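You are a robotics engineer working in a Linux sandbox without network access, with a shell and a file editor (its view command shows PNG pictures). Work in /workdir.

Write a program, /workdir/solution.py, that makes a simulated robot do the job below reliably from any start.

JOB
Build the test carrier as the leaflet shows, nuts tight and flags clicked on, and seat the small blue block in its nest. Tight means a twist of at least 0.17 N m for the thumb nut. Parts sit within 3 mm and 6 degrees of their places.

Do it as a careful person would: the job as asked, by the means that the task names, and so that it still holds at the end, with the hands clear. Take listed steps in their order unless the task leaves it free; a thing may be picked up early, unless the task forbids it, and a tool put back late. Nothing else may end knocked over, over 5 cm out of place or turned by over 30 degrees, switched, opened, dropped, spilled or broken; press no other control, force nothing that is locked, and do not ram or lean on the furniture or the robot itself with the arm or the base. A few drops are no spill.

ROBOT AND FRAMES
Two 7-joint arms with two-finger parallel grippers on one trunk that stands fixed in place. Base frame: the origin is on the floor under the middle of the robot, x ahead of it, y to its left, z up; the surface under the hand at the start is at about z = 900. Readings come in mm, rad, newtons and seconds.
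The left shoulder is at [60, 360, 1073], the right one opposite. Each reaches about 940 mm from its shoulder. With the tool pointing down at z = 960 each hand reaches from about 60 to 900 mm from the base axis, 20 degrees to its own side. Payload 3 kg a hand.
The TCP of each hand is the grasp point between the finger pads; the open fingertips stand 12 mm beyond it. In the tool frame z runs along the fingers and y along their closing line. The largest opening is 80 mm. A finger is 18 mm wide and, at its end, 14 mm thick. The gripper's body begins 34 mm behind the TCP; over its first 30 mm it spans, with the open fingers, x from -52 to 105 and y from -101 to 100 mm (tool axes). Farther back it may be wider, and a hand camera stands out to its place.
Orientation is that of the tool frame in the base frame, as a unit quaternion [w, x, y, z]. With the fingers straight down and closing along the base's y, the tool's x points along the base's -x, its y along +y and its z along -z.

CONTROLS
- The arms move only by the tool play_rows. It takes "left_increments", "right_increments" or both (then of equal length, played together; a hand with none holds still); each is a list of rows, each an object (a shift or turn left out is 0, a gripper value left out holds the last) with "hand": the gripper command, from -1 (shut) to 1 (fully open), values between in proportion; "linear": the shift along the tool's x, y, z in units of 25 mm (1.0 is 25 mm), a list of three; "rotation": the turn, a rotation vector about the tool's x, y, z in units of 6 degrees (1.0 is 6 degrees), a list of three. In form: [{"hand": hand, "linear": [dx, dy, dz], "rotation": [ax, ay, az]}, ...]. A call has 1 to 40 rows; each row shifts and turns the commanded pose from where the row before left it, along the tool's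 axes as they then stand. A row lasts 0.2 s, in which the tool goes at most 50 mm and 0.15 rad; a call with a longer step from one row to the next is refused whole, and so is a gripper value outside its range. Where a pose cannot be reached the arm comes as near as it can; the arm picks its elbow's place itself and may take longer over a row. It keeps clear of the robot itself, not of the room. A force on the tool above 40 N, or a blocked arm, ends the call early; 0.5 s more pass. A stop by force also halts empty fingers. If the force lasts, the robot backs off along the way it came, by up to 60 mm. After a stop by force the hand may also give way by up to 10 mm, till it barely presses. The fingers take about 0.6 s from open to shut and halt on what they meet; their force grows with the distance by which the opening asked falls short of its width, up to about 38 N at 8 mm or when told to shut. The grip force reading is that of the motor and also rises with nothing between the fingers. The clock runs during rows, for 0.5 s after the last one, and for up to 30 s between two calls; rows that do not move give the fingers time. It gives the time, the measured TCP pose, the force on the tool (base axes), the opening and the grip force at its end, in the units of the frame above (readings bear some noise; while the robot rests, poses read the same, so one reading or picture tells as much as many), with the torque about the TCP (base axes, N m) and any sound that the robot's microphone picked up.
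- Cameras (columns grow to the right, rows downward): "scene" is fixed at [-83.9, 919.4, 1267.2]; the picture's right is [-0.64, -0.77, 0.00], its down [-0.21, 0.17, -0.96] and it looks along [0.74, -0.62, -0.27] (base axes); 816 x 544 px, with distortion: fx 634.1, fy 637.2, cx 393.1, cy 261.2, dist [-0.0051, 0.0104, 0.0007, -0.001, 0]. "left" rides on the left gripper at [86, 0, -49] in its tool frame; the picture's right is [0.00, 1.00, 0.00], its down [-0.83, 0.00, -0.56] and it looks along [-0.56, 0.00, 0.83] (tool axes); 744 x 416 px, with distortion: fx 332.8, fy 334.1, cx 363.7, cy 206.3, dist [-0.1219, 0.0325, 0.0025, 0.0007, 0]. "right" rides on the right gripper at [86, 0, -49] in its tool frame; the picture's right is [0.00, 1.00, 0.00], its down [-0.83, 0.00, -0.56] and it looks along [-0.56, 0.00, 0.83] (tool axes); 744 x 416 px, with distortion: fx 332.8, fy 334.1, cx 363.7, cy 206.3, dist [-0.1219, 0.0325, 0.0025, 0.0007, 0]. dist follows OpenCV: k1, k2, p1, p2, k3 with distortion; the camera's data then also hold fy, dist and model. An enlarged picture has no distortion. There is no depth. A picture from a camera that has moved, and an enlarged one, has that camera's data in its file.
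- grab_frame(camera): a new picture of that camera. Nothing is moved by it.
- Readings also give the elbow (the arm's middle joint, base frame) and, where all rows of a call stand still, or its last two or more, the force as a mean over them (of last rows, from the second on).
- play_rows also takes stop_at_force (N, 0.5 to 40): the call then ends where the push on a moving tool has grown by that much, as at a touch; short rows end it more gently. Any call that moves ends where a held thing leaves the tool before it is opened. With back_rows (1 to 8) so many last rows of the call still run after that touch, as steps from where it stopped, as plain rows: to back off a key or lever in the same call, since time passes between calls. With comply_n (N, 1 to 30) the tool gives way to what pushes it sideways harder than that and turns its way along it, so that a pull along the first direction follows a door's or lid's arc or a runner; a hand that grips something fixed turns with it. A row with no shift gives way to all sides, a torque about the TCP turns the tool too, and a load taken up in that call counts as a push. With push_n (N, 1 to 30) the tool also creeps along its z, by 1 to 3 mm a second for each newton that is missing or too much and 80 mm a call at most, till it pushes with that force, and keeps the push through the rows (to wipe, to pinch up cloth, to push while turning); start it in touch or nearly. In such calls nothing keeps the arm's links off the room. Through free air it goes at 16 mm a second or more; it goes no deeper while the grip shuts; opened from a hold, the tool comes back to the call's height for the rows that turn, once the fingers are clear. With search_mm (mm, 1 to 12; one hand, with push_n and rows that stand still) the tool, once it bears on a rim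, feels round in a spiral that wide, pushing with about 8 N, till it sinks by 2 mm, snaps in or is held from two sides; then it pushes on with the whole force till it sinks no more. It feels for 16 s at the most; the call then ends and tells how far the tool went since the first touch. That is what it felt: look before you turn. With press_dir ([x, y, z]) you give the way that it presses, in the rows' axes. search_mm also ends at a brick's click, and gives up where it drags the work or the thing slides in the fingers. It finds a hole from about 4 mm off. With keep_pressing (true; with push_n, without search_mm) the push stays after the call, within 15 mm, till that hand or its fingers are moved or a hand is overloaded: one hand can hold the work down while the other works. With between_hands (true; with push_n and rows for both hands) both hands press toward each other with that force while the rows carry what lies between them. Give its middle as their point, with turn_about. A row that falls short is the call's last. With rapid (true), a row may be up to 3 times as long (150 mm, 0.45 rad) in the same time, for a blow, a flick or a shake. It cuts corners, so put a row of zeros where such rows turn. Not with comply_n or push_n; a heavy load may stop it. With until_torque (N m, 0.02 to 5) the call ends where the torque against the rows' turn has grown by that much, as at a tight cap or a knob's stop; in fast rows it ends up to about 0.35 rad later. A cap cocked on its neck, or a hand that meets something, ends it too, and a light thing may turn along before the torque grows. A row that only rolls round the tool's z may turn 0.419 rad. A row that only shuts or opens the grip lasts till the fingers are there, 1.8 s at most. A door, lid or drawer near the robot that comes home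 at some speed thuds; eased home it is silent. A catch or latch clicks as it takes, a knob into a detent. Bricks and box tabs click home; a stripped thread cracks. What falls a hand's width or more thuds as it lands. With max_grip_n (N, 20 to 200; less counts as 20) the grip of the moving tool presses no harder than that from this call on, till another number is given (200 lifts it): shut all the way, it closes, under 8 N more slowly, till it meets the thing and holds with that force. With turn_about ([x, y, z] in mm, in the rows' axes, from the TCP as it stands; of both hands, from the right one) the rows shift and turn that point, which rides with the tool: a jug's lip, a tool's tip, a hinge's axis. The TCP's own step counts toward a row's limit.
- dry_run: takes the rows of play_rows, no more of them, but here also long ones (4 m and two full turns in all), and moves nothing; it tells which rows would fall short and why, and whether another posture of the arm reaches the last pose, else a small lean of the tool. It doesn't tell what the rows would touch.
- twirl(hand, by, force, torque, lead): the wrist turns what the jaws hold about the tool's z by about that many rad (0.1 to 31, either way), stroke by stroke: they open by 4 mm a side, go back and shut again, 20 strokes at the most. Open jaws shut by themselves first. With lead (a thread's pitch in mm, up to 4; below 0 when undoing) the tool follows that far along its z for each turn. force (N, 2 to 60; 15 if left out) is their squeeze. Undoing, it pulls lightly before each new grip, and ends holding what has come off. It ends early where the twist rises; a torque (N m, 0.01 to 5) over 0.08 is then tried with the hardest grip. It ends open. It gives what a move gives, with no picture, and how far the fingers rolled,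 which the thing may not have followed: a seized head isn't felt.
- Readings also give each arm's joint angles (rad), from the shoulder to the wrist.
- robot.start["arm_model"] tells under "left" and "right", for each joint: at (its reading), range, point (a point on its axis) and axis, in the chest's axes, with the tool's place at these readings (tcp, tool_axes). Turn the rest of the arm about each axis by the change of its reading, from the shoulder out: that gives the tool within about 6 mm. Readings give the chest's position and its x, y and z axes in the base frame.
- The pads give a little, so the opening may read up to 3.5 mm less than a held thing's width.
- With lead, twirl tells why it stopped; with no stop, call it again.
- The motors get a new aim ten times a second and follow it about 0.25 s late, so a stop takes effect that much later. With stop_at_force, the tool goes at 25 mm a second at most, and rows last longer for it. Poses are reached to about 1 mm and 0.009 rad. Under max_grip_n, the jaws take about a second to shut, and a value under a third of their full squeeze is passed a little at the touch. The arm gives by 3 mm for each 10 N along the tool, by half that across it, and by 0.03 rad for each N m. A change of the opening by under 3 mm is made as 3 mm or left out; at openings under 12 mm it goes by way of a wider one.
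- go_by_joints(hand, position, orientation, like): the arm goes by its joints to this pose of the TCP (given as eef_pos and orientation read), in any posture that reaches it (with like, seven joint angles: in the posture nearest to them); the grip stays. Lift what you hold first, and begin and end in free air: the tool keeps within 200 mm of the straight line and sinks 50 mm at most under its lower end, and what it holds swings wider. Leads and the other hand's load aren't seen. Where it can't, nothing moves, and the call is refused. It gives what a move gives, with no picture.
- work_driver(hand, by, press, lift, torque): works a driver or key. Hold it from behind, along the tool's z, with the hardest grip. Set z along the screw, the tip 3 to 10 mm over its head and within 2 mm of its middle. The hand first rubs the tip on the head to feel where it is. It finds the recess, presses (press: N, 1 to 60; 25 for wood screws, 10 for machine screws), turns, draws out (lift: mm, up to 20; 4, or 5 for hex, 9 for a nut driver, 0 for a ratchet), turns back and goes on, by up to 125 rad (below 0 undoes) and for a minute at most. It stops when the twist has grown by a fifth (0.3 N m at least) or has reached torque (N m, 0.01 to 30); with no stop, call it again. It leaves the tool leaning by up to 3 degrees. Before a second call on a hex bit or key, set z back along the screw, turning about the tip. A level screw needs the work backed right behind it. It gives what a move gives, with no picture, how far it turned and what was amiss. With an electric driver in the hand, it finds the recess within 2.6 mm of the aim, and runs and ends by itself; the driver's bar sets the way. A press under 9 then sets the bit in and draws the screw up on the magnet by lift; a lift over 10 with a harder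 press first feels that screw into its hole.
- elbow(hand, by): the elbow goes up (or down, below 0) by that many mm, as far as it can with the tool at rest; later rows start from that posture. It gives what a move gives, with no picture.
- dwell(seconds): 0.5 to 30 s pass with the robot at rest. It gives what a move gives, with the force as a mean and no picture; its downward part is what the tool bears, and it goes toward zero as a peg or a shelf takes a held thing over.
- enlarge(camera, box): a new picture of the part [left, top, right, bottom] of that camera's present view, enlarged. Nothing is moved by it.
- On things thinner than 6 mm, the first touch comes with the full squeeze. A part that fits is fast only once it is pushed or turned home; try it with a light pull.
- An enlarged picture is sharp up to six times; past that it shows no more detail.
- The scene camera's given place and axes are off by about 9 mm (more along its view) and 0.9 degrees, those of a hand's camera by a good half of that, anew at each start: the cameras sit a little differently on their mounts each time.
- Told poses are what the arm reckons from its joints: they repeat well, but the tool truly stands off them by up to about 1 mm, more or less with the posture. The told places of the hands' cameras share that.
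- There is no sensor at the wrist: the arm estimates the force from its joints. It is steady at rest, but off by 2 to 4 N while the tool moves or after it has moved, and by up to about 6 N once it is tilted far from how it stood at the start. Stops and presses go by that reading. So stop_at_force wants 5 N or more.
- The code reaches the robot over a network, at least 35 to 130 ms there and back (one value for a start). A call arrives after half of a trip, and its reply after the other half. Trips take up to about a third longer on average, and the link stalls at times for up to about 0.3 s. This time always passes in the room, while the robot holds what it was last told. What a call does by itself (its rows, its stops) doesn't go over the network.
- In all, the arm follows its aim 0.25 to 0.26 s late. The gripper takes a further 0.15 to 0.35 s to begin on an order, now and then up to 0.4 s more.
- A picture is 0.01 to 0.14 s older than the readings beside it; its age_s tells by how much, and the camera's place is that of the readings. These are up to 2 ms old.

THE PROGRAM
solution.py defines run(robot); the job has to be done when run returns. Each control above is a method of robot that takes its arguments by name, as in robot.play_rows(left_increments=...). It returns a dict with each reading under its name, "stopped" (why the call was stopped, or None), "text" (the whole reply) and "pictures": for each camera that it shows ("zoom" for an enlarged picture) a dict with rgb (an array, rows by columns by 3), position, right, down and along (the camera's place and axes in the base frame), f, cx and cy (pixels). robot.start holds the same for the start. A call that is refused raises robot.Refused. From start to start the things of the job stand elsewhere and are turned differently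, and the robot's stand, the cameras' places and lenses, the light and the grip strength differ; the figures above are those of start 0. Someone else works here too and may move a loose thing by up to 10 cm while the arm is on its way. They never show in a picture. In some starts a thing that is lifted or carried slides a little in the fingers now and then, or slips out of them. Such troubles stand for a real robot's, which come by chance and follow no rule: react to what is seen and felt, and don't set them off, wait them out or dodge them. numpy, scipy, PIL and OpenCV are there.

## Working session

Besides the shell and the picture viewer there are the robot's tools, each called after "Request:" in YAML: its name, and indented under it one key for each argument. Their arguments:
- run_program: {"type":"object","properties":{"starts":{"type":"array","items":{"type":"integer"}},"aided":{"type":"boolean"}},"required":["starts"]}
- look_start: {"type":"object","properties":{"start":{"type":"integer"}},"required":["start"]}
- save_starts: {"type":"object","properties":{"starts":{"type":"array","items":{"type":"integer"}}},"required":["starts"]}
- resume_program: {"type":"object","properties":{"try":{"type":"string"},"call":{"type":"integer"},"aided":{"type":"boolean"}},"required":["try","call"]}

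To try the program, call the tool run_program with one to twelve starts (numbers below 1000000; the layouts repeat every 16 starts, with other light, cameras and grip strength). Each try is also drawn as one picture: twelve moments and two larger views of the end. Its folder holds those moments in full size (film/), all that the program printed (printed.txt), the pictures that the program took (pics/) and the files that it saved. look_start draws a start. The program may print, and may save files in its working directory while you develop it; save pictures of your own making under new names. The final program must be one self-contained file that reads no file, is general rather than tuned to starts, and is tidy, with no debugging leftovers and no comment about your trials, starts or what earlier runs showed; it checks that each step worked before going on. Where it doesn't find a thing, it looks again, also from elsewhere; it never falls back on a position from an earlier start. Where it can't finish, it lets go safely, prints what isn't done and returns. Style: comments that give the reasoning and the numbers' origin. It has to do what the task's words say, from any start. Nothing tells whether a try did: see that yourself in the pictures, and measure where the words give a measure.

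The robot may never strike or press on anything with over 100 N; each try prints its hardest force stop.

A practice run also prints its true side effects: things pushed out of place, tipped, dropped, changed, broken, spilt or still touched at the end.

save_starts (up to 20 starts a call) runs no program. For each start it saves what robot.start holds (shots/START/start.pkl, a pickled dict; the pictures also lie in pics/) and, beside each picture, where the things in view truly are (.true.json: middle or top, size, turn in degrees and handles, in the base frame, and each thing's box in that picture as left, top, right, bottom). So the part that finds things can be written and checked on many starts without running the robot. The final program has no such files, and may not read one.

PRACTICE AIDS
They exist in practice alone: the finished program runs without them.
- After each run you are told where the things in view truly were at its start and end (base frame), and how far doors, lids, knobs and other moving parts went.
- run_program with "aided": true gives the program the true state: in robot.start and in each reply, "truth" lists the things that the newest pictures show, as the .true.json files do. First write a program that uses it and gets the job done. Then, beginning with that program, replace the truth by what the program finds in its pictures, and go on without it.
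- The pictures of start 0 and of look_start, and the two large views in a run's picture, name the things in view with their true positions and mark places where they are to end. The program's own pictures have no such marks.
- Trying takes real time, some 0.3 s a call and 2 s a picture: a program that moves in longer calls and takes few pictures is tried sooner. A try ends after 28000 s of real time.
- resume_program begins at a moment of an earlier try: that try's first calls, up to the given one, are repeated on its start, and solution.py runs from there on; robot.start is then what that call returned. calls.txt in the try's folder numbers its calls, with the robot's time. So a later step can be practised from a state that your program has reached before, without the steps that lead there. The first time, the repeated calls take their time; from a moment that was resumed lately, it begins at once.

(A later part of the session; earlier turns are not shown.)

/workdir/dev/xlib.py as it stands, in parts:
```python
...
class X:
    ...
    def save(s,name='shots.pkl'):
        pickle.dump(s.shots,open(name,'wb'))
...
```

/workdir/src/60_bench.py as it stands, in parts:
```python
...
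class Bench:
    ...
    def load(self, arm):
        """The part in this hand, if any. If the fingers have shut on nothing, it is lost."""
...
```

Request:
run_program:
  starts: [104,105,106,107,108,109,110,111,112,113,114,115]
  aided: false

```text
start 104: the program ran to its end; ended at 756 s after 396 calls; force stops 0; side effects: none; picture: runs/037_start104/film.png
truly, at the start (base frame, mm): belt jig middle [618.0, 201.0, 935.0], turned -84.0 degrees; belt bracket middle [684.0, 345.0, 915.0], turned -28.0 degrees; carrier puck middle [665.0, 45.0, 912.0], turned -90.0 degrees; spacer middle [593.0, 365.0, 908.0], turned -102.0 degrees; washer middle [512.0, 280.0, 914.0], turned -75.0 degrees; spacer middle [522.0, 112.0, 908.0], turned -139.0 degrees; washer middle [526.0, 228.0, 914.0], turned -75.0 degrees; small block middle [727.0, 186.0, 922.0], turned -4.0 degrees; thumb nut middle [796.0, 130.0, 913.0], turned -113.0 degrees; sensor flag middle [539.0, 68.0, 913.0], turned 152.0 degrees; thumb nut middle [710.0, 245.0, 913.0], turned -112.0 degrees; sensor flag middle [676.0, -158.0, 913.0], turned -72.0 degrees; parts rest middle [519.0, 254.0, 906.0], turned 15.0 degrees; parts rest middle [684.0, 345.0, 906.0], turned -28.0 degrees; first lane key middle [503.0, -188.0, 775.0], slid to -0.0 (shut 0.0, open 5.0); carrier leaflet middle [615.0, 644.0, 1033.0], turned -84.0 degrees
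truly, at the end (base frame, mm): belt jig middle [618.0, 201.0, 935.0], turned -84.0 degrees; belt bracket middle [618.0, 201.0, 926.0], turned -84.0 degrees; carrier puck middle [618.0, 201.0, 956.0], turned -84.0 degrees; spacer middle [614.0, 241.0, 937.0], turned -110.0 degrees; washer middle [622.0, 161.0, 955.0], turned -84.0 degrees; spacer middle [622.0, 161.0, 937.0], turned -132.0 degrees; washer middle [614.0, 241.0, 955.0], turned -100.0 degrees; small block middle [618.0, 201.0, 976.0], turned 95.0 degrees; thumb nut middle [622.0, 161.0, 970.0], turned -143.0 degrees; sensor flag middle [578.0, 197.0, 967.0], turned 128.0 degrees; thumb nut middle [613.0, 241.0, 970.0], turned -142.0 degrees; sensor flag middle [657.0, 205.0, 967.0], turned -36.0 degrees; carrier leaflet middle [615.0, 644.0, 1033.0], turned -84.0 degrees
truly, parts that move: first lane key slides from 0 (shut) to 5 (open) mm: -0 at the start, -0 to -0 on the way, -0 at the end; main switch turns from 0 (shut) to 90 (open) degrees: 0 at the start, 0 to 0 on the way, 0 at the end; second lane key slides from 0 (shut) to 5 (open) mm: -0 at the start, -0 to -0 on the way, -0 at the end
The carrier is built, its nuts are tight, its flags clicked on, and the block is in its nest.

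start 105: the program ran to its end; ended at 787 s after 395 calls; force stops 0; side effects: none; picture: runs/037_start105/film.png
truly, at the start (base frame, mm): belt jig middle [475.0, 48.0, 935.0], turned 87.0 degrees; belt bracket middle [526.0, 176.0, 915.0], turned -9.0 degrees; carrier puck middle [450.0, -112.0, 912.0], turned 1.0 degrees; spacer middle [617.0, -235.0, 908.0], turned -54.0 degrees; washer middle [368.0, 125.0, 914.0], turned -84.0 degrees; spacer middle [529.0, -222.0, 908.0], turned 70.0 degrees; washer middle [373.0, 71.0, 914.0], turned -84.0 degrees; small block middle [744.0, -105.0, 922.0], turned -88.0 degrees; thumb nut middle [526.0, -307.0, 913.0], turned -75.0 degrees; sensor flag middle [595.0, -28.0, 913.0], turned 24.0 degrees; thumb nut middle [394.0, -193.0, 913.0], turned -99.0 degrees; sensor flag middle [581.0, -178.0, 913.0], turned 133.0 degrees; spirit measure middle [660.0, 280.0, 944.0], turned -90.0 degrees; plastic cup middle [650.0, 170.0, 938.0], turned -90.0 degrees; carrier leaflet middle [477.0, 461.0, 1033.0], turned -84.0 degrees; parts rest middle [526.0, 176.0, 906.0], turned -9.0 degrees
truly, at the end (base frame, mm): belt jig middle [475.0, 48.0, 935.0], turned 87.0 degrees; belt bracket middle [475.0, 48.0, 926.0], turned 87.0 degrees; carrier puck middle [476.0, 48.0, 956.0], turned 87.0 degrees; spacer middle [473.0, 8.0, 937.0], turned -32.0 degrees; washer middle [473.0, 8.0, 955.0], turned -93.0 degrees; spacer middle [477.0, 88.0, 937.0], turned 94.0 degrees; washer middle [477.0, 88.0, 955.0], turned -108.0 degrees; small block middle [475.0, 48.0, 976.0], turned -3.0 degrees; thumb nut middle [473.0, 8.0, 970.0], turned -58.0 degrees; sensor flag middle [436.0, 50.0, 967.0], turned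 6.0 degrees; thumb nut middle [477.0, 88.0, 970.0], turned -94.0 degrees; sensor flag middle [516.0, 46.0, 967.0], turned 159.0 degrees; carrier leaflet middle [477.0, 461.0, 1033.0], turned -84.0 degrees
truly, parts that move: sugar syrup pump slides from 0 (shut) to 13 (open) mm: -0 at the start, -0 to -0 on the way, -0 at the end; first lane key slides from 0 (shut) to 5 (open) mm: -0 at the start, -0 to -0 on the way, -0 at the end; main switch turns from 0 (shut) to 90 (open) degrees: 0 at the start, 0 to 0 on the way, 0 at the end
The carrier is built, its nuts are tight, its flags clicked on, and the block is in its nest.

start 106: the program ran to its end; ended at 823 s after 408 calls; force stops 1, the hardest at 40 N; side effects: none; picture: runs/037_start106/film.png
truly, at the start (base frame, mm): belt jig middle [672.0, 73.0, 935.0], turned 86.0 degrees; belt bracket middle [560.0, 248.0, 915.0], turned -27.0 degrees; carrier puck middle [574.0, -92.0, 912.0], turned 78.0 degrees; spacer middle [730.0, 183.0, 908.0], turned 86.0 degrees; washer middle [562.0, 168.0, 914.0], turned -93.0 degrees; spacer middle [845.0, 72.0, 908.0], turned 154.0 degrees; washer middle [559.0, 114.0, 914.0], turned -93.0 degrees; small block middle [769.0, 38.0, 922.0], turned -11.0 degrees; thumb nut middle [642.0, -204.0, 913.0], turned 8.0 degrees; sensor flag middle [720.0, -37.0, 913.0], turned -110.0 degrees; thumb nut middle [672.0, -48.0, 913.0], turned -14.0 degrees; sensor flag middle [552.0, 56.0, 913.0], turned -61.0 degrees; parts rest middle [560.0, 248.0, 906.0], turned -27.0 degrees; parts rest middle [560.0, 141.0, 906.0], turned -3.0 degrees; carrier leaflet middle [629.0, 528.0, 1033.0], turned -90.0 degrees; plastic cup middle [800.0, 270.0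, 938.0], turned -90.0 degrees
truly, at the end (base frame, mm): belt jig middle [672.0, 73.0, 935.0], turned 87.0 degrees; belt bracket middle [672.0, 74.0, 926.0], turned -93.0 degrees; carrier puck middle [672.0, 74.0, 956.0], turned 86.0 degrees; spacer middle [674.0, 113.0, 937.0], turned 98.0 degrees; washer middle [669.0, 34.0, 955.0], turned -93.0 degrees; spacer middle [670.0, 33.0, 937.0], turned 150.0 degrees; washer middle [675.0, 113.0, 955.0], turned -111.0 degrees; small block middle [672.0, 73.0, 976.0], turned 86.0 degrees; thumb nut middle [670.0, 34.0, 970.0], turned -6.0 degrees; sensor flag middle [712.0, 71.0, 967.0], turned -177.0 degrees; thumb nut middle [675.0, 113.0, 970.0], turned -25.0 degrees; sensor flag middle [632.0, 76.0, 967.0], turned -110.0 degrees; carrier leaflet middle [629.0, 528.0, 1033.0], turned -90.0 degrees
truly, parts that move: main switch turns from 0 (shut) to 90 (open) degrees: 0 at the start, 0 to 0 on the way, 0 at the end; sugar syrup pump slides from 0 (shut) to 13 (open) mm: -0 at the start, -0 to -0 on the way, -0 at the end
The carrier is built, its nuts are tight, its flags clicked on, and the block is in its nest.

start 107: the program ran to its end; ended at 788 s after 385 calls; force stops 0; side effects: none; picture: runs/037_start107/film.png
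truly, at the start (base frame, mm): belt jig middle [531.0, 176.0, 935.0], turned -91.0 degrees; belt bracket middle [579.0, 306.0, 915.0], turned -30.0 degrees; carrier puck middle [705.0, 51.0, 912.0], turned -64.0 degrees; spacer middle [425.0, 27.0, 908.0], turned 140.0 degrees; washer middle [433.0, 142.0, 914.0], turned -88.0 degrees; spacer middle [569.0, 3.0, 908.0], turned 10.0 degrees; washer middle [435.0, 88.0, 914.0], turned -88.0 degrees; small block middle [485.0, 4.0, 922.0], turned -96.0 degrees; thumb nut middle [702.0, -143.0, 913.0], turned -99.0 degrees; sensor flag middle [621.0, 146.0, 913.0], turned 51.0 degrees; thumb nut middle [604.0, -103.0, 913.0], turned 71.0 degrees; sensor flag middle [435.0, -113.0, 913.0], turned -54.0 degrees; parts rest middle [579.0, 306.0, 906.0], turned -30.0 degrees; carrier leaflet middle [524.0, 604.0, 1033.0], turned -84.0 degrees; parts rest middle [434.0, 115.0, 906.0], turned 2.0 degrees; plastic cup middle [700.0, 320.0, 938.0], turned -90.0 degrees
truly, at the end (base frame, mm): belt jig middle [531.0, 176.0, 935.0], turned -91.0 degrees; belt bracket middle [531.0, 175.0, 926.0], turned -91.0 degrees; carrier puck middle [531.0, 176.0, 956.0], turned -91.0 degrees; spacer middle [530.0, 136.0, 937.0], turned 155.0 degrees; washer middle [531.0, 216.0, 955.0], turned -62.0 degrees; spacer middle [532.0, 215.0, 937.0], turned 23.0 degrees; washer middle [530.0, 136.0, 955.0], turned -77.0 degrees; small block middle [532.0, 176.0, 976.0], turned 179.0 degrees; thumb nut middle [530.0, 136.0, 970.0], turned -93.0 degrees; sensor flag middle [491.0, 177.0, 967.0], turned 65.0 degrees; thumb nut middle [532.0, 216.0, 970.0], turned 80.0 degrees; sensor flag middle [571.0, 175.0, 967.0], turned -40.0 degrees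; carrier leaflet middle [524.0, 604.0, 1033.0], turned -84.0 degrees
truly, parts that move: sugar syrup pump slides from 0 (shut) to 13 (open) mm: -0 at the start, -0 to -0 on the way, -0 at the end; main switch turns from 0 (shut) to 90 (open) degrees: 0 at the start, 0 to 0 on the way, 0 at the end; first lane key slides from 0 (shut) to 5 (open) mm: -0 at the start, -0 to -0 on the way, -0 at the end
The carrier is built, its nuts are tight, its flags clicked on, and the block is in its nest.

start 108: the program ran to its end; ended at 972 s after 452 calls; force stops 0; side effects: none; picture: runs/037_start108/film.png
truly, at the start (base frame, mm): belt jig middle [576.0, 80.0, 935.0], turned -93.0 degrees; belt bracket middle [545.0, 222.0, 915.0], turned -29.0 degrees; carrier puck middle [748.0, -36.0, 912.0], turned -15.0 degrees; spacer middle [663.0, 121.0, 908.0], turned 82.0 degrees; washer middle [481.0, 150.0, 914.0], turned -89.0 degrees; spacer middle [464.0, -34.0, 908.0], turned -176.0 degrees; washer middle [482.0, 96.0, 914.0], turned -89.0 degrees; small block middle [573.0, -164.0, 922.0], turned -74.0 degrees; thumb nut middle [685.0, -255.0, 913.0], turned -179.0 degrees; sensor flag middle [602.0, -105.0, 913.0], turned 118.0 degrees; thumb nut middle [820.0, -207.0, 913.0], turned 21.0 degrees; sensor flag middle [623.0, -39.0, 913.0], turned 67.0 degrees; carrier leaflet middle [586.0, 516.0, 1033.0], turned -87.0 degrees; parts rest middle [545.0, 222.0, 906.0], turned -29.0 degrees; plastic cup middle [750.0, 220.0, 938.0], turned -90.0 degrees; parts rest middle [482.0, 123.0, 906.0], turned 1.0 degrees
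truly, at the end (base frame, mm): belt jig middle [576.0, 80.0, 935.0], turned -94.0 degrees; belt bracket middle [576.0, 79.0, 926.0], turned -93.0 degrees; carrier puck middle [576.0, 80.0, 956.0], turned 86.0 degrees; spacer middle [578.0, 120.0, 937.0], turned 78.0 degrees; washer middle [573.0, 39.0, 955.0], turned 1.0 degrees; spacer middle [573.0, 39.0, 937.0], turned -165.0 degrees; washer middle [578.0, 120.0, 955.0], turned 55.0 degrees; small block middle [575.0, 80.0, 976.0], turned -4.0 degrees; thumb nut middle [578.0, 120.0, 970.0], turned -178.0 degrees; sensor flag middle [536.0, 82.0, 967.0], turned 98.0 degrees; thumb nut middle [573.0, 40.0, 970.0], turned 24.0 degrees; sensor flag middle [616.0, 77.0, 967.0], turned -13.0 degrees; carrier leaflet middle [586.0, 516.0, 1033.0], turned -87.0 degrees
truly, parts that move: main switch turns from 0 (shut) to 90 (open) degrees: 0 at the start, 0 to 0 on the way, 0 at the end; first lane key slides from 0 (shut) to 5 (open) mm: -0 at the start, -0 to -0 on the way, -0 at the end; first cup carrier slides from 0 (shut) to 395 (open) mm: 0 at the start, 0 to 0 on the way, 0 at the end
Setback: the bracket does not go on.
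Setback: the puck does not go on.
Setback: the washer is not where it was.
Setback: there is less room at the washer than it seemed.
The carrier is built, its nuts are tight, its flags clicked on, and the block is in its nest.

start 109: the program ran to its end; ended at 918 s after 400 calls; force stops 0; side effects: none; picture: runs/037_start109/film.png
truly, at the start (base frame, mm): belt jig middle [551.0, 84.0, 935.0], turned 12.0 degrees; belt bracket middle [492.0, 197.0, 915.0], turned -14.0 degrees; carrier puck middle [506.0, -190.0, 912.0], turned 101.0 degrees; spacer middle [505.0, -37.0, 908.0], turned -165.0 degrees; washer middle [423.0, 75.0, 914.0], turned -103.0 degrees; spacer middle [709.0, -13.0, 908.0], turned 4.0 degrees; washer middle [412.0, 23.0, 914.0], turned -103.0 degrees; small block middle [802.0, 50.0, 922.0], turned 18.0 degrees; thumb nut middle [775.0, -248.0, 913.0], turned -105.0 degrees; sensor flag middle [763.0, -57.0, 913.0], turned -167.0 degrees; thumb nut middle [631.0, -129.0, 913.0], turned 0.0 degrees; sensor flag middle [408.0, -151.0, 913.0], turned -37.0 degrees; plastic cup middle [700.0, 220.0, 938.0], turned -90.0 degrees; parts rest middle [492.0, 197.0, 906.0], turned -14.0 degrees; spirit measure middle [710.0, 330.0, 944.0], turned -90.0 degrees; plastic cup middle [710.0, 100.0, 938.0], turned -90.0 degrees
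truly, at the end (base frame, mm): belt jig middle [550.0, 84.0, 935.0], turned 11.0 degrees; belt bracket middle [550.0, 84.0, 926.0], turned 11.0 degrees; carrier puck middle [550.0, 84.0, 956.0], turned -169.0 degrees; spacer middle [590.0, 92.0, 937.0], turned -169.0 degrees; washer middle [590.0, 92.0, 955.0], turned -149.0 degrees; spacer middle [511.0, 76.0, 937.0], turned 16.0 degrees; small block middle [551.0, 84.0, 976.0], turned 11.0 degrees; thumb nut middle [511.0, 76.0, 970.0], turned -89.0 degrees; sensor flag middle [558.0, 45.0, 967.0], turned 160.0 degrees; thumb nut middle [589.0, 92.0, 970.0], turned -12.0 degrees; sensor flag middle [542.0, 124.0, 967.0], turned -26.0 degrees; carrier leaflet middle [539.0, 502.0, 1033.0], turned -87.0 degrees
truly, parts that move: sugar syrup pump slides from 0 (shut) to 13 (open) mm: -0 at the start, -0 to -0 on the way, -0 at the end; first cup carrier slides from 0 (shut) to 395 (open) mm: 0 at the start, 0 to 0 on the way, 0 at the end
The carrier is built, its nuts are tight, its flags clicked on, and the block is in its nest.

start 110: the program ran to its end; ended at 1230 s after 546 calls; force stops 0; side effects: none; picture: runs/037_start110/film.png
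truly, at the start (base frame, mm): belt jig middle [474.0, 139.0, 935.0], turned -100.0 degrees; belt bracket middle [416.0, 275.0, 915.0], turned -10.0 degrees; carrier puck middle [781.0, -11.0, 912.0], turned -72.0 degrees; spacer middle [399.0, 24.0, 908.0], turned 41.0 degrees; washer middle [366.0, 131.0, 914.0], turned -90.0 degrees; spacer middle [429.0, -34.0, 908.0], turned -37.0 degrees; washer middle [366.0, 77.0, 914.0], turned -90.0 degrees; small block middle [592.0, 107.0, 922.0], turned 100.0 degrees; thumb nut middle [406.0, -103.0, 913.0], turned 178.0 degrees; sensor flag middle [682.0, 86.0, 913.0], turned -46.0 degrees; thumb nut middle [516.0, -151.0, 913.0], turned 64.0 degrees; sensor flag middle [511.0, -217.0, 913.0], turned 43.0 degrees; carrier leaflet middle [467.0, 558.0, 1033.0], turned -84.0 degrees; plastic cup middle [650.0, 320.0, 938.0], turned -90.0 degrees; parts rest middle [416.0, 275.0, 906.0], turned -10.0 degrees; plastic cup middle [660.0, 200.0, 938.0], turned -90.0 degrees
truly, at the end (base frame, mm): belt jig middle [474.0, 138.0, 935.0], turned -101.0 degrees; belt bracket middle [473.0, 138.0, 926.0], turned -101.0 degrees; carrier puck middle [474.0, 139.0, 956.0], turned -100.0 degrees; spacer middle [481.0, 178.0, 937.0], turned 45.0 degrees; washer middle [481.0, 178.0, 955.0], turned 112.0 degrees; washer middle [467.0, 99.0, 955.0], turned -89.0 degrees; small block middle [474.0, 139.0, 976.0], turned 170.0 degrees; thumb nut middle [481.0, 178.0, 970.0], turned -173.0 degrees; sensor flag middle [434.0, 146.0, 967.0], turned -26.0 degrees; thumb nut middle [466.0, 99.0, 970.0], turned -70.0 degrees; sensor flag middle [513.0, 132.0, 967.0], turned 62.0 degrees; carrier leaflet middle [467.0, 558.0, 1033.0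], turned -84.0 degrees; parts rest middle [416.0, 275.0, 906.0], turned -10.0 degrees
truly, parts that move: sugar syrup pump slides from 0 (shut) to 13 (open) mm: -0 at the start, -0 to -0 on the way, -0 at the end; main switch turns from 0 (shut) to 90 (open) degrees: 0 at the start, 0 to 0 on the way, 0 at the end; first lane key slides from 0 (shut) to 5 (open) mm: -0 at the start, -0 to -0 on the way, -0 at the end; first cup carrier slides from 0 (shut) to 395 (open) mm: 0 at the start, 0 to 0 on the way, 0 at the end
Setback: the spacer has not come along.
Setback: the thumb nut has not come along.
Setback: the thumb nut has not come along.
Setback: a part has slipped out of the right hand.
The carrier is built, its nuts are tight, its flags clicked on, and the block is in its nest.

start 111: the program ran to its end; ended at 877 s after 413 calls; force stops 0; side effects: none; picture: runs/037_start111/film.png
truly, at the start (base frame, mm): belt jig middle [623.0, 32.0, 935.0], turned -100.0 degrees; belt bracket middle [561.0, 160.0, 915.0], turned -14.0 degrees; carrier puck middle [706.0, -183.0, 912.0], turned -153.0 degrees; spacer middle [867.0, -71.0, 908.0], turned -64.0 degrees; washer middle [527.0, 31.0, 914.0], turned -106.0 degrees; spacer middle [547.0, -78.0, 908.0], turned -4.0 degrees; washer middle [513.0, -21.0, 914.0], turned -106.0 degrees; small block middle [769.0, -61.0, 922.0], turned 68.0 degrees; thumb nut middle [501.0, -179.0, 913.0], turned -165.0 degrees; sensor flag middle [732.0, 87.0, 913.0], turned 70.0 degrees; thumb nut middle [572.0, -144.0, 913.0], turned 106.0 degrees; sensor flag middle [605.0, -309.0, 913.0], turned 57.0 degrees; carrier leaflet middle [624.0, 427.0, 1033.0], turned -87.0 degrees; spirit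 measure middle [810.0, 280.0, 944.0], turned -90.0 degrees; parts rest middle [561.0, 160.0, 906.0], turned -14.0 degrees; plastic cup middle [800.0, 170.0, 938.0], turned -90.0 degrees
truly, at the end (base frame, mm): belt jig middle [623.0, 32.0, 935.0], turned -100.0 degrees; belt bracket middle [623.0, 31.0, 926.0], turned 80.0 degrees; carrier puck middle [623.0, 31.0, 956.0], turned -100.0 degrees; spacer middle [615.0, -7.0, 937.0], turned -68.0 degrees; washer middle [630.0, 71.0, 955.0], turned -79.0 degrees; washer middle [616.0, -7.0, 955.0], turned -100.0 degrees; small block middle [623.0, 32.0, 976.0], turned 79.0 degrees; thumb nut middle [616.0, -8.0, 970.0], turned 179.0 degrees; sensor flag middle [583.0, 38.0, 967.0], turned -119.0 degrees; thumb nut middle [630.0, 71.0, 970.0], turned 107.0 degrees; sensor flag middle [662.0, 24.0, 967.0], turned 91.0 degrees; carrier leaflet middle [624.0, 427.0, 1033.0], turned -87.0 degrees
truly, parts that move: main switch turns from 0 (shut) to 90 (open) degrees: 0 at the start, 0 to 0 on the way, 0 at the end
Setback: the spacer has moved.
The carrier is built, its nuts are tight, its flags clicked on, and the block is in its nest.

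start 112: the program ran to its end; ended at 802 s after 422 calls; force stops 0; side effects: none; picture: runs/037_start112/film.png
truly, at the start (base frame, mm): belt jig middle [684.0, 220.0, 935.0], turned -76.0 degrees; belt bracket middle [575.0, 375.0, 915.0], turned -2.0 degrees; carrier puck middle [658.0, 62.0, 912.0], turned -174.0 degrees; spacer middle [551.0, 23.0, 908.0], turned -44.0 degrees; washer middle [535.0, 169.0, 914.0], turned -91.0 degrees; spacer middle [553.0, 226.0, 908.0], turned 94.0 degrees; washer middle [533.0, 115.0, 914.0], turned -91.0 degrees; small block middle [942.0, 119.0, 922.0], turned -138.0 degrees; thumb nut middle [557.0, -66.0, 913.0], turned -30.0 degrees; sensor flag middle [649.0, -32.0, 913.0], turned 125.0 degrees; thumb nut middle [654.0, -153.0, 913.0], turned 57.0 degrees; sensor flag middle [702.0, -47.0, 913.0], turned -103.0 degrees; parts rest middle [575.0, 375.0, 906.0], turned -2.0 degrees; plastic cup middle [800.0, 370.0, 938.0], turned -90.0 degrees; carrier leaflet middle [631.0, 655.0, 1033.0], turned -87.0 degrees; parts rest middle [534.0, 142.0, 906.0], turned -1.0 degrees
truly, at the end (base frame, mm): belt jig middle [684.0, 220.0, 935.0], turned -76.0 degrees; belt bracket middle [684.0, 220.0, 926.0], turned 104.0 degrees; carrier puck middle [684.0, 220.0, 956.0], turned -76.0 degrees; spacer middle [693.0, 181.0, 937.0], turned -46.0 degrees; washer middle [674.0, 258.0, 955.0], turned -69.0 degrees; spacer middle [674.0, 259.0, 937.0], turned 110.0 degrees; washer middle [694.0, 181.0, 955.0], turned -76.0 degrees; small block middle [684.0, 220.0, 976.0], turned 14.0 degrees; thumb nut middle [674.0, 259.0, 970.0], turned -21.0 degrees; sensor flag middle [645.0, 211.0, 967.0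], turned 63.0 degrees; thumb nut middle [693.0, 181.0, 970.0], turned 61.0 degrees; sensor flag middle [722.0, 230.0, 967.0], turned -88.0 degrees; carrier leaflet middle [631.0, 655.0, 1033.0], turned -87.0 degrees; parts rest middle [575.0, 375.0, 906.0], turned -2.0 degrees
truly, parts that move: main switch turns from 0 (shut) to 90 (open) degrees: 0 at the start, 0 to 0 on the way, 0 at the end; first lane key slides from 0 (shut) to 5 (open) mm: -0 at the start, -0 to -0 on the way, -0 at the end; second lane key slides from 0 (shut) to 5 (open) mm: -0 at the start, -0 to -0 on the way, -0 at the end
Setback: the bracket does not go on.
The carrier is built, its nuts are tight, its flags clicked on, and the block is in its nest.

start 113: the program ran to its end; ended at 807 s after 418 calls; force stops 0; side effects: none; picture: runs/037_start113/film.png
truly, at the start (base frame, mm): belt jig middle [638.0, 48.0, 935.0], turned 90.0 degrees; belt bracket middle [599.0, 179.0, 915.0], turned 2.0 degrees; carrier puck middle [648.0, -107.0, 912.0], turned -4.0 degrees; spacer middle [517.0, -118.0, 908.0], turned 74.0 degrees; washer middle [532.0, 105.0, 914.0], turned -101.0 degrees; spacer middle [789.0, 6.0, 908.0], turned 33.0 degrees; washer middle [521.0, 53.0, 914.0], turned -101.0 degrees; small block middle [892.0, 7.0, 922.0], turned -83.0 degrees; thumb nut middle [707.0, -245.0, 913.0], turned 165.0 degrees; sensor flag middle [774.0, -112.0, 913.0], turned -152.0 degrees; thumb nut middle [660.0, -192.0, 913.0], turned 104.0 degrees; sensor flag middle [541.0, -63.0, 913.0], turned 161.0 degrees; parts rest middle [599.0, 179.0, 906.0], turned 2.0 degrees; carrier leaflet middle [611.0, 484.0, 1033.0], turned -85.0 degrees; parts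 rest middle [526.0, 79.0, 906.0], turned -11.0 degrees; plastic cup middle [800.0, 220.0, 938.0], turned -90.0 degrees
truly, at the end (base frame, mm): belt jig middle [638.0, 48.0, 935.0], turned 89.0 degrees; belt bracket middle [638.0, 48.0, 926.0], turned 89.0 degrees; carrier puck middle [638.0, 48.0, 956.0], turned -91.0 degrees; spacer middle [638.0, 8.0, 937.0], turned 83.0 degrees; washer middle [638.0, 88.0, 955.0], turned -100.0 degrees; spacer middle [638.0, 88.0, 937.0], turned 45.0 degrees; washer middle [638.0, 8.0, 955.0], turned -75.0 degrees; small block middle [638.0, 48.0, 976.0], turned 179.0 degrees; thumb nut middle [637.0, 8.0, 970.0], turned 172.0 degrees; sensor flag middle [678.0, 48.0, 967.0], turned -138.0 degrees; thumb nut middle [638.0, 88.0, 970.0], turned 115.0 degrees; sensor flag middle [598.0, 49.0, 967.0], turned 100.0 degrees; carrier leaflet middle [611.0, 484.0, 1033.0], turned -85.0 degrees
truly, parts that move: main switch turns from 0 (shut) to 90 (open) degrees: 0 at the start, 0 to 0 on the way, 0 at the end; first lane key slides from 0 (shut) to 5 (open) mm: -0 at the start, -0 to -0 on the way, -0 at the end; sugar syrup pump slides from 0 (shut) to 13 (open) mm: -0 at the start, -0 to -0 on the way, -0 at the end
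Setback: the spacer has not come along.
The carrier is built, its nuts are tight, its flags clicked on, and the block is in its nest.

start 114: the program ran to its end; ended at 877 s after 423 calls; force stops 0; side effects: none; picture: runs/037_start114/film.png
truly, at the start (base frame, mm): belt jig middle [534.0, 51.0, 935.0], turned -101.0 degrees; belt bracket middle [519.0, 207.0, 915.0], turned -5.0 degrees; carrier puck middle [538.0, -135.0, 912.0], turned -106.0 degrees; spacer middle [692.0, -91.0, 908.0], turned -170.0 degrees; washer middle [413.0, 126.0, 914.0], turned -91.0 degrees; spacer middle [644.0, 109.0, 908.0], turned 165.0 degrees; washer middle [412.0, 72.0, 914.0], turned -91.0 degrees; small block middle [757.0, -160.0, 922.0], turned -89.0 degrees; thumb nut middle [660.0, -198.0, 913.0], turned -75.0 degrees; sensor flag middle [445.0, -56.0, 913.0], turned -154.0 degrees; thumb nut middle [470.0, -241.0, 913.0], turned 55.0 degrees; sensor flag middle [528.0, -257.0, 913.0], turned 106.0 degrees; parts rest middle [519.0, 207.0, 906.0], turned -5.0 degrees; parts rest middle [412.0, 99.0, 906.0], turned -1.0 degrees; plastic cup middle [700.0, 220.0, 938.0], turned -90.0 degrees; plastic cup middle [710.0, 100.0, 938.0], turned -90.0 degrees
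truly, at the end (base frame, mm): belt jig middle [534.0, 51.0, 935.0], turned -101.0 degrees; belt bracket middle [534.0, 51.0, 926.0], turned -101.0 degrees; carrier puck middle [534.0, 51.0, 956.0], turned -101.0 degrees; spacer middle [527.0, 12.0, 937.0], turned -151.0 degrees; washer middle [527.0, 12.0, 955.0], turned -116.0 degrees; spacer middle [542.0, 90.0, 937.0], turned 154.0 degrees; washer middle [542.0, 91.0, 955.0], turned -100.0 degrees; small block middle [534.0, 51.0, 976.0], turned 170.0 degrees; thumb nut middle [542.0, 90.0, 970.0], turned -63.0 degrees; sensor flag middle [495.0, 59.0, 967.0], turned -59.0 degrees; thumb nut middle [527.0, 12.0, 970.0], turned 46.0 degrees; sensor flag middle [574.0, 44.0, 967.0], turned 140.0 degrees; carrier leaflet middle [539.0, 501.0, 1033.0], turned -86.0 degrees
truly, parts that move: sugar syrup pump slides from 0 (shut) to 13 (open) mm: -0 at the start, -0 to -0 on the way, -0 at the end; main switch turns from 0 (shut) to 90 (open) degrees: 0 at the start, 0 to 0 on the way, 0 at the end
Setback: the spacer has moved.
Setback: the spacer has moved.
Setback: the spacer has moved.
The carrier is built, its nuts are tight, its flags clicked on, and the block is in its nest.

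start 115: the program ran to its end; ended at 885 s after 417 calls; force stops 0; side effects: none; picture: runs/037_start115/film.png
truly, at the start (base frame, mm): belt jig middle [530.0, 10.0, 935.0], turned -90.0 degrees; belt bracket middle [519.0, 139.0, 915.0], turned 2.0 degrees; carrier puck middle [566.0, -139.0, 912.0], turned 91.0 degrees; spacer middle [793.0, -66.0, 908.0], turned 113.0 degrees; spacer middle [678.0, -47.0, 908.0], turned -81.0 degrees; washer middle [441.0, -34.0, 914.0], turned -78.0 degrees; small block middle [673.0, -216.0, 922.0], turned 24.0 degrees; thumb nut middle [433.0, -325.0, 913.0], turned 163.0 degrees; sensor flag middle [636.0, 52.0, 913.0], turned -97.0 degrees; thumb nut middle [614.0, -46.0, 913.0], turned 0.0 degrees; sensor flag middle [480.0, -137.0, 913.0], turned 157.0 degrees; carrier leaflet middle [534.0, 439.0, 1033.0], turned -86.0 degrees; spirit measure middle [710.0, 280.0, 944.0], turned -90.0 degrees; plastic cup middle [700.0, 170.0, 938.0], turned -90.0 degrees; parts rest middle [519.0, 139.0, 906.0], turned 2.0 degrees; bar spoon middle [690.0, 520.0, 904.0], turned -87.0 degrees
truly, at the end (base frame, mm): belt jig middle [529.0, 9.0, 935.0], turned -91.0 degrees; belt bracket middle [530.0, 9.0, 926.0], turned 89.0 degrees; carrier puck middle [530.0, 9.0, 956.0], turned 89.0 degrees; spacer middle [529.0, -31.0, 937.0], turned 124.0 degrees; washer middle [529.0, -30.0, 955.0], turned 87.0 degrees; spacer middle [530.0, 49.0, 937.0], turned -81.0 degrees; washer middle [530.0, 49.0, 955.0], turned -59.0 degrees; small block middle [530.0, 10.0, 976.0], turned -1.0 degrees; thumb nut middle [529.0, -31.0, 970.0], turned 162.0 degrees; sensor flag middle [570.0, 9.0, 967.0], turned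 -98.0 degrees; thumb nut middle [530.0, 49.0, 970.0], turned -10.0 degrees; sensor flag middle [490.0, 10.0, 967.0], turned 141.0 degrees; carrier leaflet middle [534.0, 439.0, 1033.0], turned -86.0 degrees
truly, parts that move: sugar syrup pump slides from 0 (shut) to 13 (open) mm: -0 at the start, -0 to -0 on the way, -0 at the end; main switch turns from 0 (shut) to 90 (open) degrees: 0 at the start, 0 to 0 on the way, 0 at the end
The carrier is built, its nuts are tight, its flags clicked on, and the block is in its nest.
```

```bash
cd /workdir; ls runs/037_start106 runs/037_start106/film; ls runs/037_start106/pics | wc -l; head -5 runs/037_start106/calls.txt | cut -c1-250; grep -n -i "40 N\|force\b.*stop\|above" runs/037_start106/calls.txt | cut -c1-250 | head
```

```text
runs/037_start106:
calls.txt
film
film.png
pics
printed.txt
solution.py

runs/037_start106/film:
00_0s.png
01_24s.png
02_81s.png
03_111s.png
04_139s.png
05_179s.png
06_266s.png
07_333s.png
08_416s.png
09_524s.png
10_720s.png
11_823s.png
202
1 1.2 s play_rows
2 2.5 s play_rows
3 5.9 s play_rows
4 7.4 s play_rows
5 7.5 s enlarge
```

View /workdir/runs/037_start110/film.png

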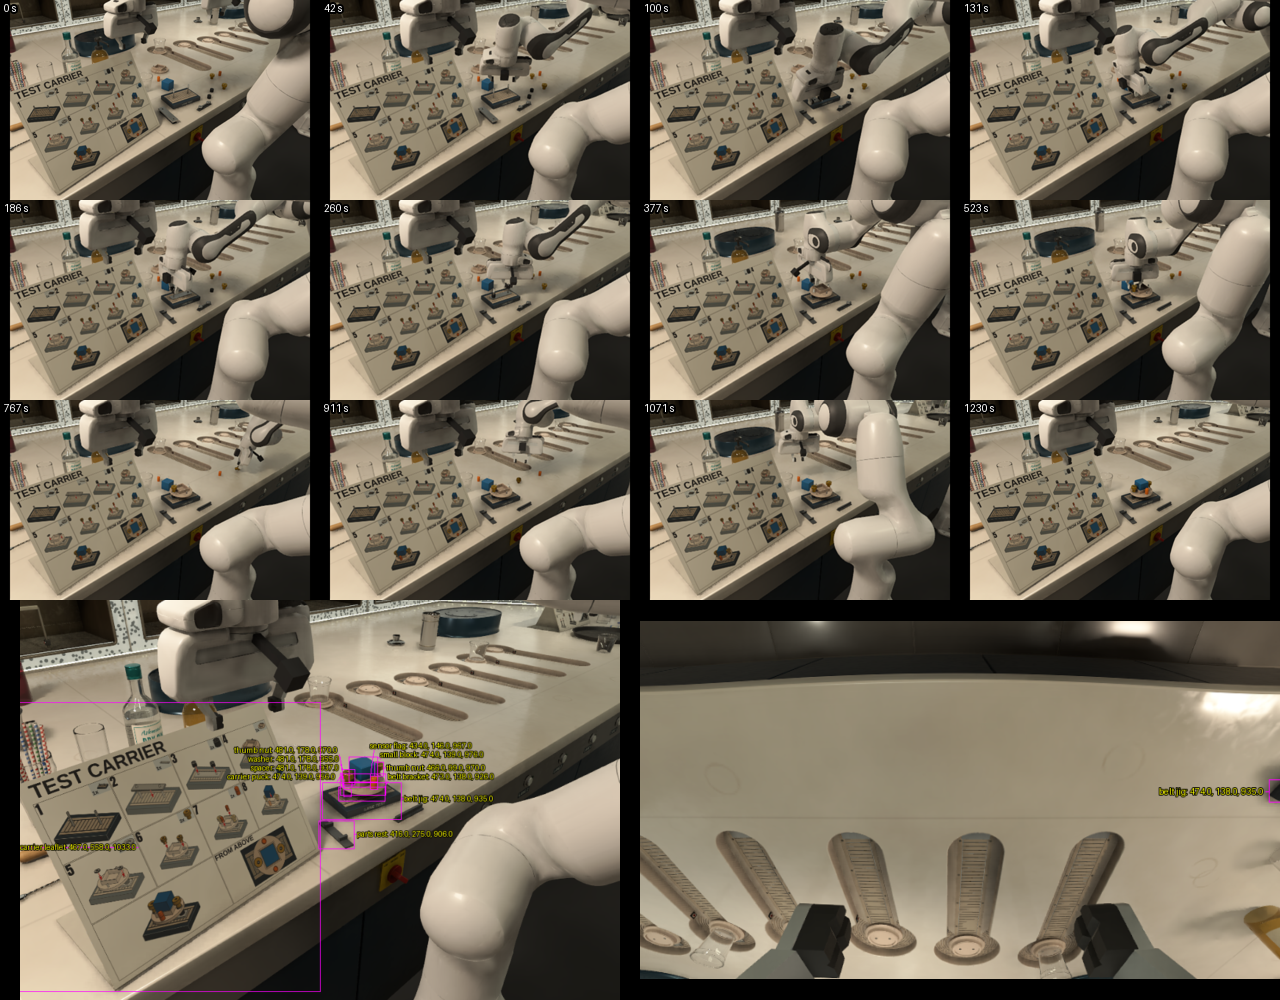

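```bash
cd /workdir && awk '{print NF}' runs/037_start106/calls.txt | sort | uniq -c; awk 'NF>4' runs/037_start106/calls.txt | cut -c1-220 | head -60; ls runs/037_start109/pics | tail -8
```

```text
    408 4
443_zoom.json
443_zoom.png
446_zoom.json
446_zoom.png
447_zoom.json
447_zoom.png
448_zoom.json
448_zoom.png
```

```bash
cd /workdir && ls runs/037_start106/pics | sed 's/_zoom.*//' | uniq | tr '\n' ' '; echo; cat runs/037_start106/pics/$(ls runs/037_start106/pics | grep json | tail -1) | head -c 900; echo; awk '{printf "%s:%s:%s ", $1,$2,$4}' runs/037_start106/calls.txt | sed 's/play_rows/p/g; s/enlarge/E/g'
```

```text
000_left.json 000_left.png 000_right.json 000_right.png 000_scene.json 000_scene.png 006 008 011 013 017 019 022 024 027 029 032 037 039 042 045 049 055 057 059 070 077 081 084 087 093 096 108 111 114 120 122 133 136 139 145 147 155 161 165 168 171 176 178 186 188 191 197 199 206 209 212 217 219 227 229 279 282 285 290 293 300 302 351 353 356 361 363 370 372 378 380 383 388 390 398 400 405 409 413 418 420 425 429 431 432 434 436 438 439 440 442 445 447 448 450 452 454 455 
{"position": [764.3, 149.7, 1097.5], "right": [0.8655, -0.5009, -0.0002], "down": [-0.4146, -0.7166, 0.5608], "along": [-0.281, -0.4853, -0.8279], "f": 294.2, "cx": 365.2, "cy": 209.2, "age_s": 0.023}
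1:1.2:p 2:2.5:p 3:5.9:p 4:7.4:p 5:7.5:E 6:9.4:p 7:9.5:E 8:11.6:p 9:11.7:E 10:13.6:p 11:13.7:E 12:19.3:p 13:21.9:p 14:22.1:E 15:24.2:p 16:24.4:E 17:26.4:p 18:26.6:E 19:28.6:p 20:28.8:E 21:37.9:p 22:38.0:E 23:40.9:p 24:41.0:E 25:46.1:p 26:46.3:E 27:51.2:p 28:56.2:p 29:56.5:E 30:59.7:p 31:59.9:E 32:66.6:p 33:66.7:E 34:80.7:p 35:80.9:E 36:82.3:p 37:86.0:p 38:86.1:E 39:87.4:p 40:88.8:p 41:90.6:p 42:95.0:p 43:95.1:E 44:98.2:p 45:98.4:E 46:99.9:p 47:100.0:E 48:101.5:p 49:103.3:p 50:104.6:p 51:105.4:p 52:110.8:p 53:116.3:p 54:117.7:p 55:117.9:E 56:119.1:p 57:124.5:p 58:130.0:p 59:131.4:p 60:131.6:E 61:132.4:p 62:133.6:p 63:135.5:p 64:135.6:E 65:139.4:p 66:139.5:E 67:140.9:p 68:145.1:p 69:145.2:E 70:146.5:p 71:147.9:p 72:149.2:p 73:154.2:p 74:154.4:E 75:156.1:p 76:156.2:E 77:158.1:p 78:159.4:p 79:161.0:p 80:162.4:p 81:167.9:p 82:173.3:p 83:175.4:p 84:176.7:p 85:178.7:p 86:178.8:E 87:190.7:p 88:190.8:E 89:192.2:p 90:196.8:p 91:196.9:E 92:198.2:p 93:199.6:p 94:200.7:p 95:205.9:p 96:206.1:E 97:208.3:p 98:208.4:E 99:210.4:p 100:211.6:p 101:213.2:p 102:214.7:p 103:220.1:p 104:225.6:p 105:227.6:p 106:228.7:p 107:230.7:p 108:230.8:E 109:232.8:p 110:232.9:E 111:234.2:p 112:238.5:p 113:238.6:E 114:239.9:p 115:241.3:p 116:243.0:p 117:248.1:p 118:248.2:E 119:250.5:p 120:250.6:E 121:252.9:p 122:254.1:p 123:254.9:p 124:260.4:p 125:265.9:p 126:267.3:p 127:267.4:E 128:269.1:p 129:274.6:p 130:280.1:p 131:281.5:p 132:281.6:E 133:282.6:p 134:283.7:p 135:285.5:p 136:285.7:E 137:298.6:p 138:298.7:E 139:300.1:p 140:303.7:p 141:303.8:E 142:305.1:p 143:306.6:p 144:307.8:p 145:312.2:p 146:312.4:E 147:314.1:p 148:314.3:E 149:316.3:p 150:317.6:p 151:319.2:p 152:320.3:p 153:321.3:p 154:322.9:p 155:323.1:E 156:325.1:p 157:325.3:E 158:326.6:p 159:330.3:p 160:330.4:E 161:331.7:p 162:333.1:p 163:334.4:p 164:338.8:p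 165:338.9:E 166:341.1:p 167:341.2:E 168:343.1:p 169:344.3:p 170:345.9:p 171:347.0:p 172:348.2:p 173:349.9:p 174:350.0:E 175:352.5:p 176:352.6:E 177:353.9:p 178:358.2:p 179:358.3:E 180:359.6:p 181:361.0:p 182:362.3:p 183:367.3:p 184:367.5:E 185:369.7:p 186:369.8:E 187:371.8:p 188:373.0:p 189:374.7:p 190:375.7:p 191:376.8:p 192:378.4:p 193:378.6:E 194:385.5:p 195:385.7:E 196:387.9:p 197:389.2:p 198:390.4:p 199:394.1:p 200:395.3:p 201:398.9:p 202:400.2:p 203:401.4:p 204:405.1:p 205:406.3:p 206:410.0:p 207:411.2:p 208:412.4:p 209:416.1:p 210:417.3:p 211:421.0:p 212:422.2:p 213:423.4:p 214:427.1:p 215:428.7:p 216:432.4:p 217:433.6:p 218:434.8:p 219:438.5:p 220:440.1:p 221:443.8:p 222:445.0:p 223:446.2:p 224:449.9:p 225:451.1:p 226:454.8:p 227:456.0:p 228:457.2:p 229:460.9:p 230:462.1:p 231:465.8:p 232:467.0:p 233:468.2:p 234:470.4:p 235:471.6:p 236:473.2:p 237:476.9:p 238:495.3:twirl 239:496.9:p 240:497.1:E 241:502.5:p 242:506.2:p 243:506.3:E 244:507.6:p 245:511.8:p 246:511.9:E 247:513.2:p 248:514.6:p 249:516.1:p 250:521.1:p 251:521.2:E 252:523.8:p 253:523.9:E 254:525.8:p 255:527.1:p 256:528.7:p 257:530.0:p 258:531.2:p 259:532.9:p 260:533.0:E 261:539.0:p 262:539.1:E 263:541.4:p 264:542.6:p 265:543.7:p 266:547.3:p 267:549.3:p 268:552.9:p 269:554.2:p 270:555.4:p 271:559.1:p 272:560.6:p 273:564.2:p 274:565.5:p 275:566.8:p 276:570.5:p 277:571.8:p 278:575.4:p 279:576.6:p 280:577.9:p 281:581.5:p 282:583.1:p 283:586.7:p 284:588.0:p 285:589.2:p 286:592.9:p 287:594.4:p 288:598.0:p 289:599.3:p 290:600.5:p 291:604.2:p 292:605.7:p 293:609.5:p 294:610.7:p 295:611.9:p 296:615.6:p 297:616.8:p 298:620.4:p 299:621.7:p 300:622.9:p 301:624.5:p 302:626.1:p 303:627.7:p 304:631.4:p 305:649.2:twirl 306:650.9:p 307:651.0:E 308:652.9:p 309:653.1:E 310:654.5:p 311:658.8:p 312:658.9:E 313:660.1:p 314:661.6:p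 315:662.8:p 316:667.9:p 317:668.0:E 318:670.7:p 319:670.9:E 320:673.0:p 321:674.2:p 322:675.9:p 323:676.9:p 324:678.0:p 325:679.6:p 326:679.8:E 327:681.1:p 328:681.3:E 329:683.5:p 330:684.8:p 331:689.4:p 332:691.0:p 333:691.2:E 334:694.6:p 335:694.7:E 336:696.0:p 337:700.3:p 338:700.4:E 339:701.7:p 340:703.1:p 341:704.4:p 342:709.4:p 343:709.5:E 344:712.7:p 345:712.9:E 346:715.0:p 347:716.2:p 348:717.9:p 349:718.9:p 350:720.1:p 351:721.8:p 352:721.9:E 353:723.5:p 354:723.6:E 355:725.9:p 356:727.2:p 357:732.3:p 358:733.9:p 359:734.0:E 360:743.9:p 361:752.8:p 362:753.6:p 363:753.7:E 364:755.0:p 365:759.3:p 366:759.4:E 367:760.7:p 368:762.1:p 369:763.9:p 370:768.9:p 371:769.1:E 372:773.0:p 373:773.2:E 374:775.1:p 375:776.3:p 376:778.0:p 377:779.4:p 378:779.5:E 379:781.0:p 380:782.3:p 381:783.9:p 382:784.0:E 383:785.8:p 384:786.0:E 385:786.1:E 386:788.0:p 387:788.1:E 388:791.1:p 389:791.2:E 390:796.3:p 391:796.5:E 392:796.7:E 393:797.0:E 394:799.2:p 395:799.3:E 396:802.3:p 397:802.4:E 398:805.8:p 399:805.9:E 400:806.2:E 401:808.8:p 402:808.9:E 403:813.3:p 404:813.4:E 405:816.3:p 406:816.5:E 407:816.8:E 408:822.7:p 
```

```bash
cd /workdir && export OMP_NUM_THREADS=1 && cat > /tmp/m1.py <<'E'
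import sys,glob,json,numpy as np
from PIL import Image,ImageDraw
def crop(f,p,half=75,size=400):
    j=json.load(open(f[:-4]+'.json')); d=np.array(p)-j['position']; z=d@j['along']
    u=j['cx']+j['f']*(d@j['right'])/z; v=j['cy']+j['f']*(d@j['down'])/z; r=half*j['f']/z
    im=Image.open(f).convert('RGB').crop((int(u-r),int(v-r),int(u+r),int(v+r))).resize((size,size),Image.LANCZOS)
    ImageDraw.Draw(im).text((4,4),f.split('/')[1][4:]+' '+f.split('/')[-1][:3],fill='yellow'); return im
rows=[]
for s,p in ((109,(550,84,955)),(110,(474,139,955)),(111,(623,31,955))):
    fs=sorted(glob.glob(f'runs/037_start{s}/pics/*_zoom.png'))
    rows.append([crop(f,p) for f in (fs[-12],fs[-9],fs[-6],fs[-1])])
W=Image.new('RGB',(1600,1200))
for i,r in enumerate(rows):
    for k,im in enumerate(r): W.paste(im,(400*k,400*i))
W.save('/tmp/m1.png')
E
python /tmp/m1.py
```

```text
(no output)
```

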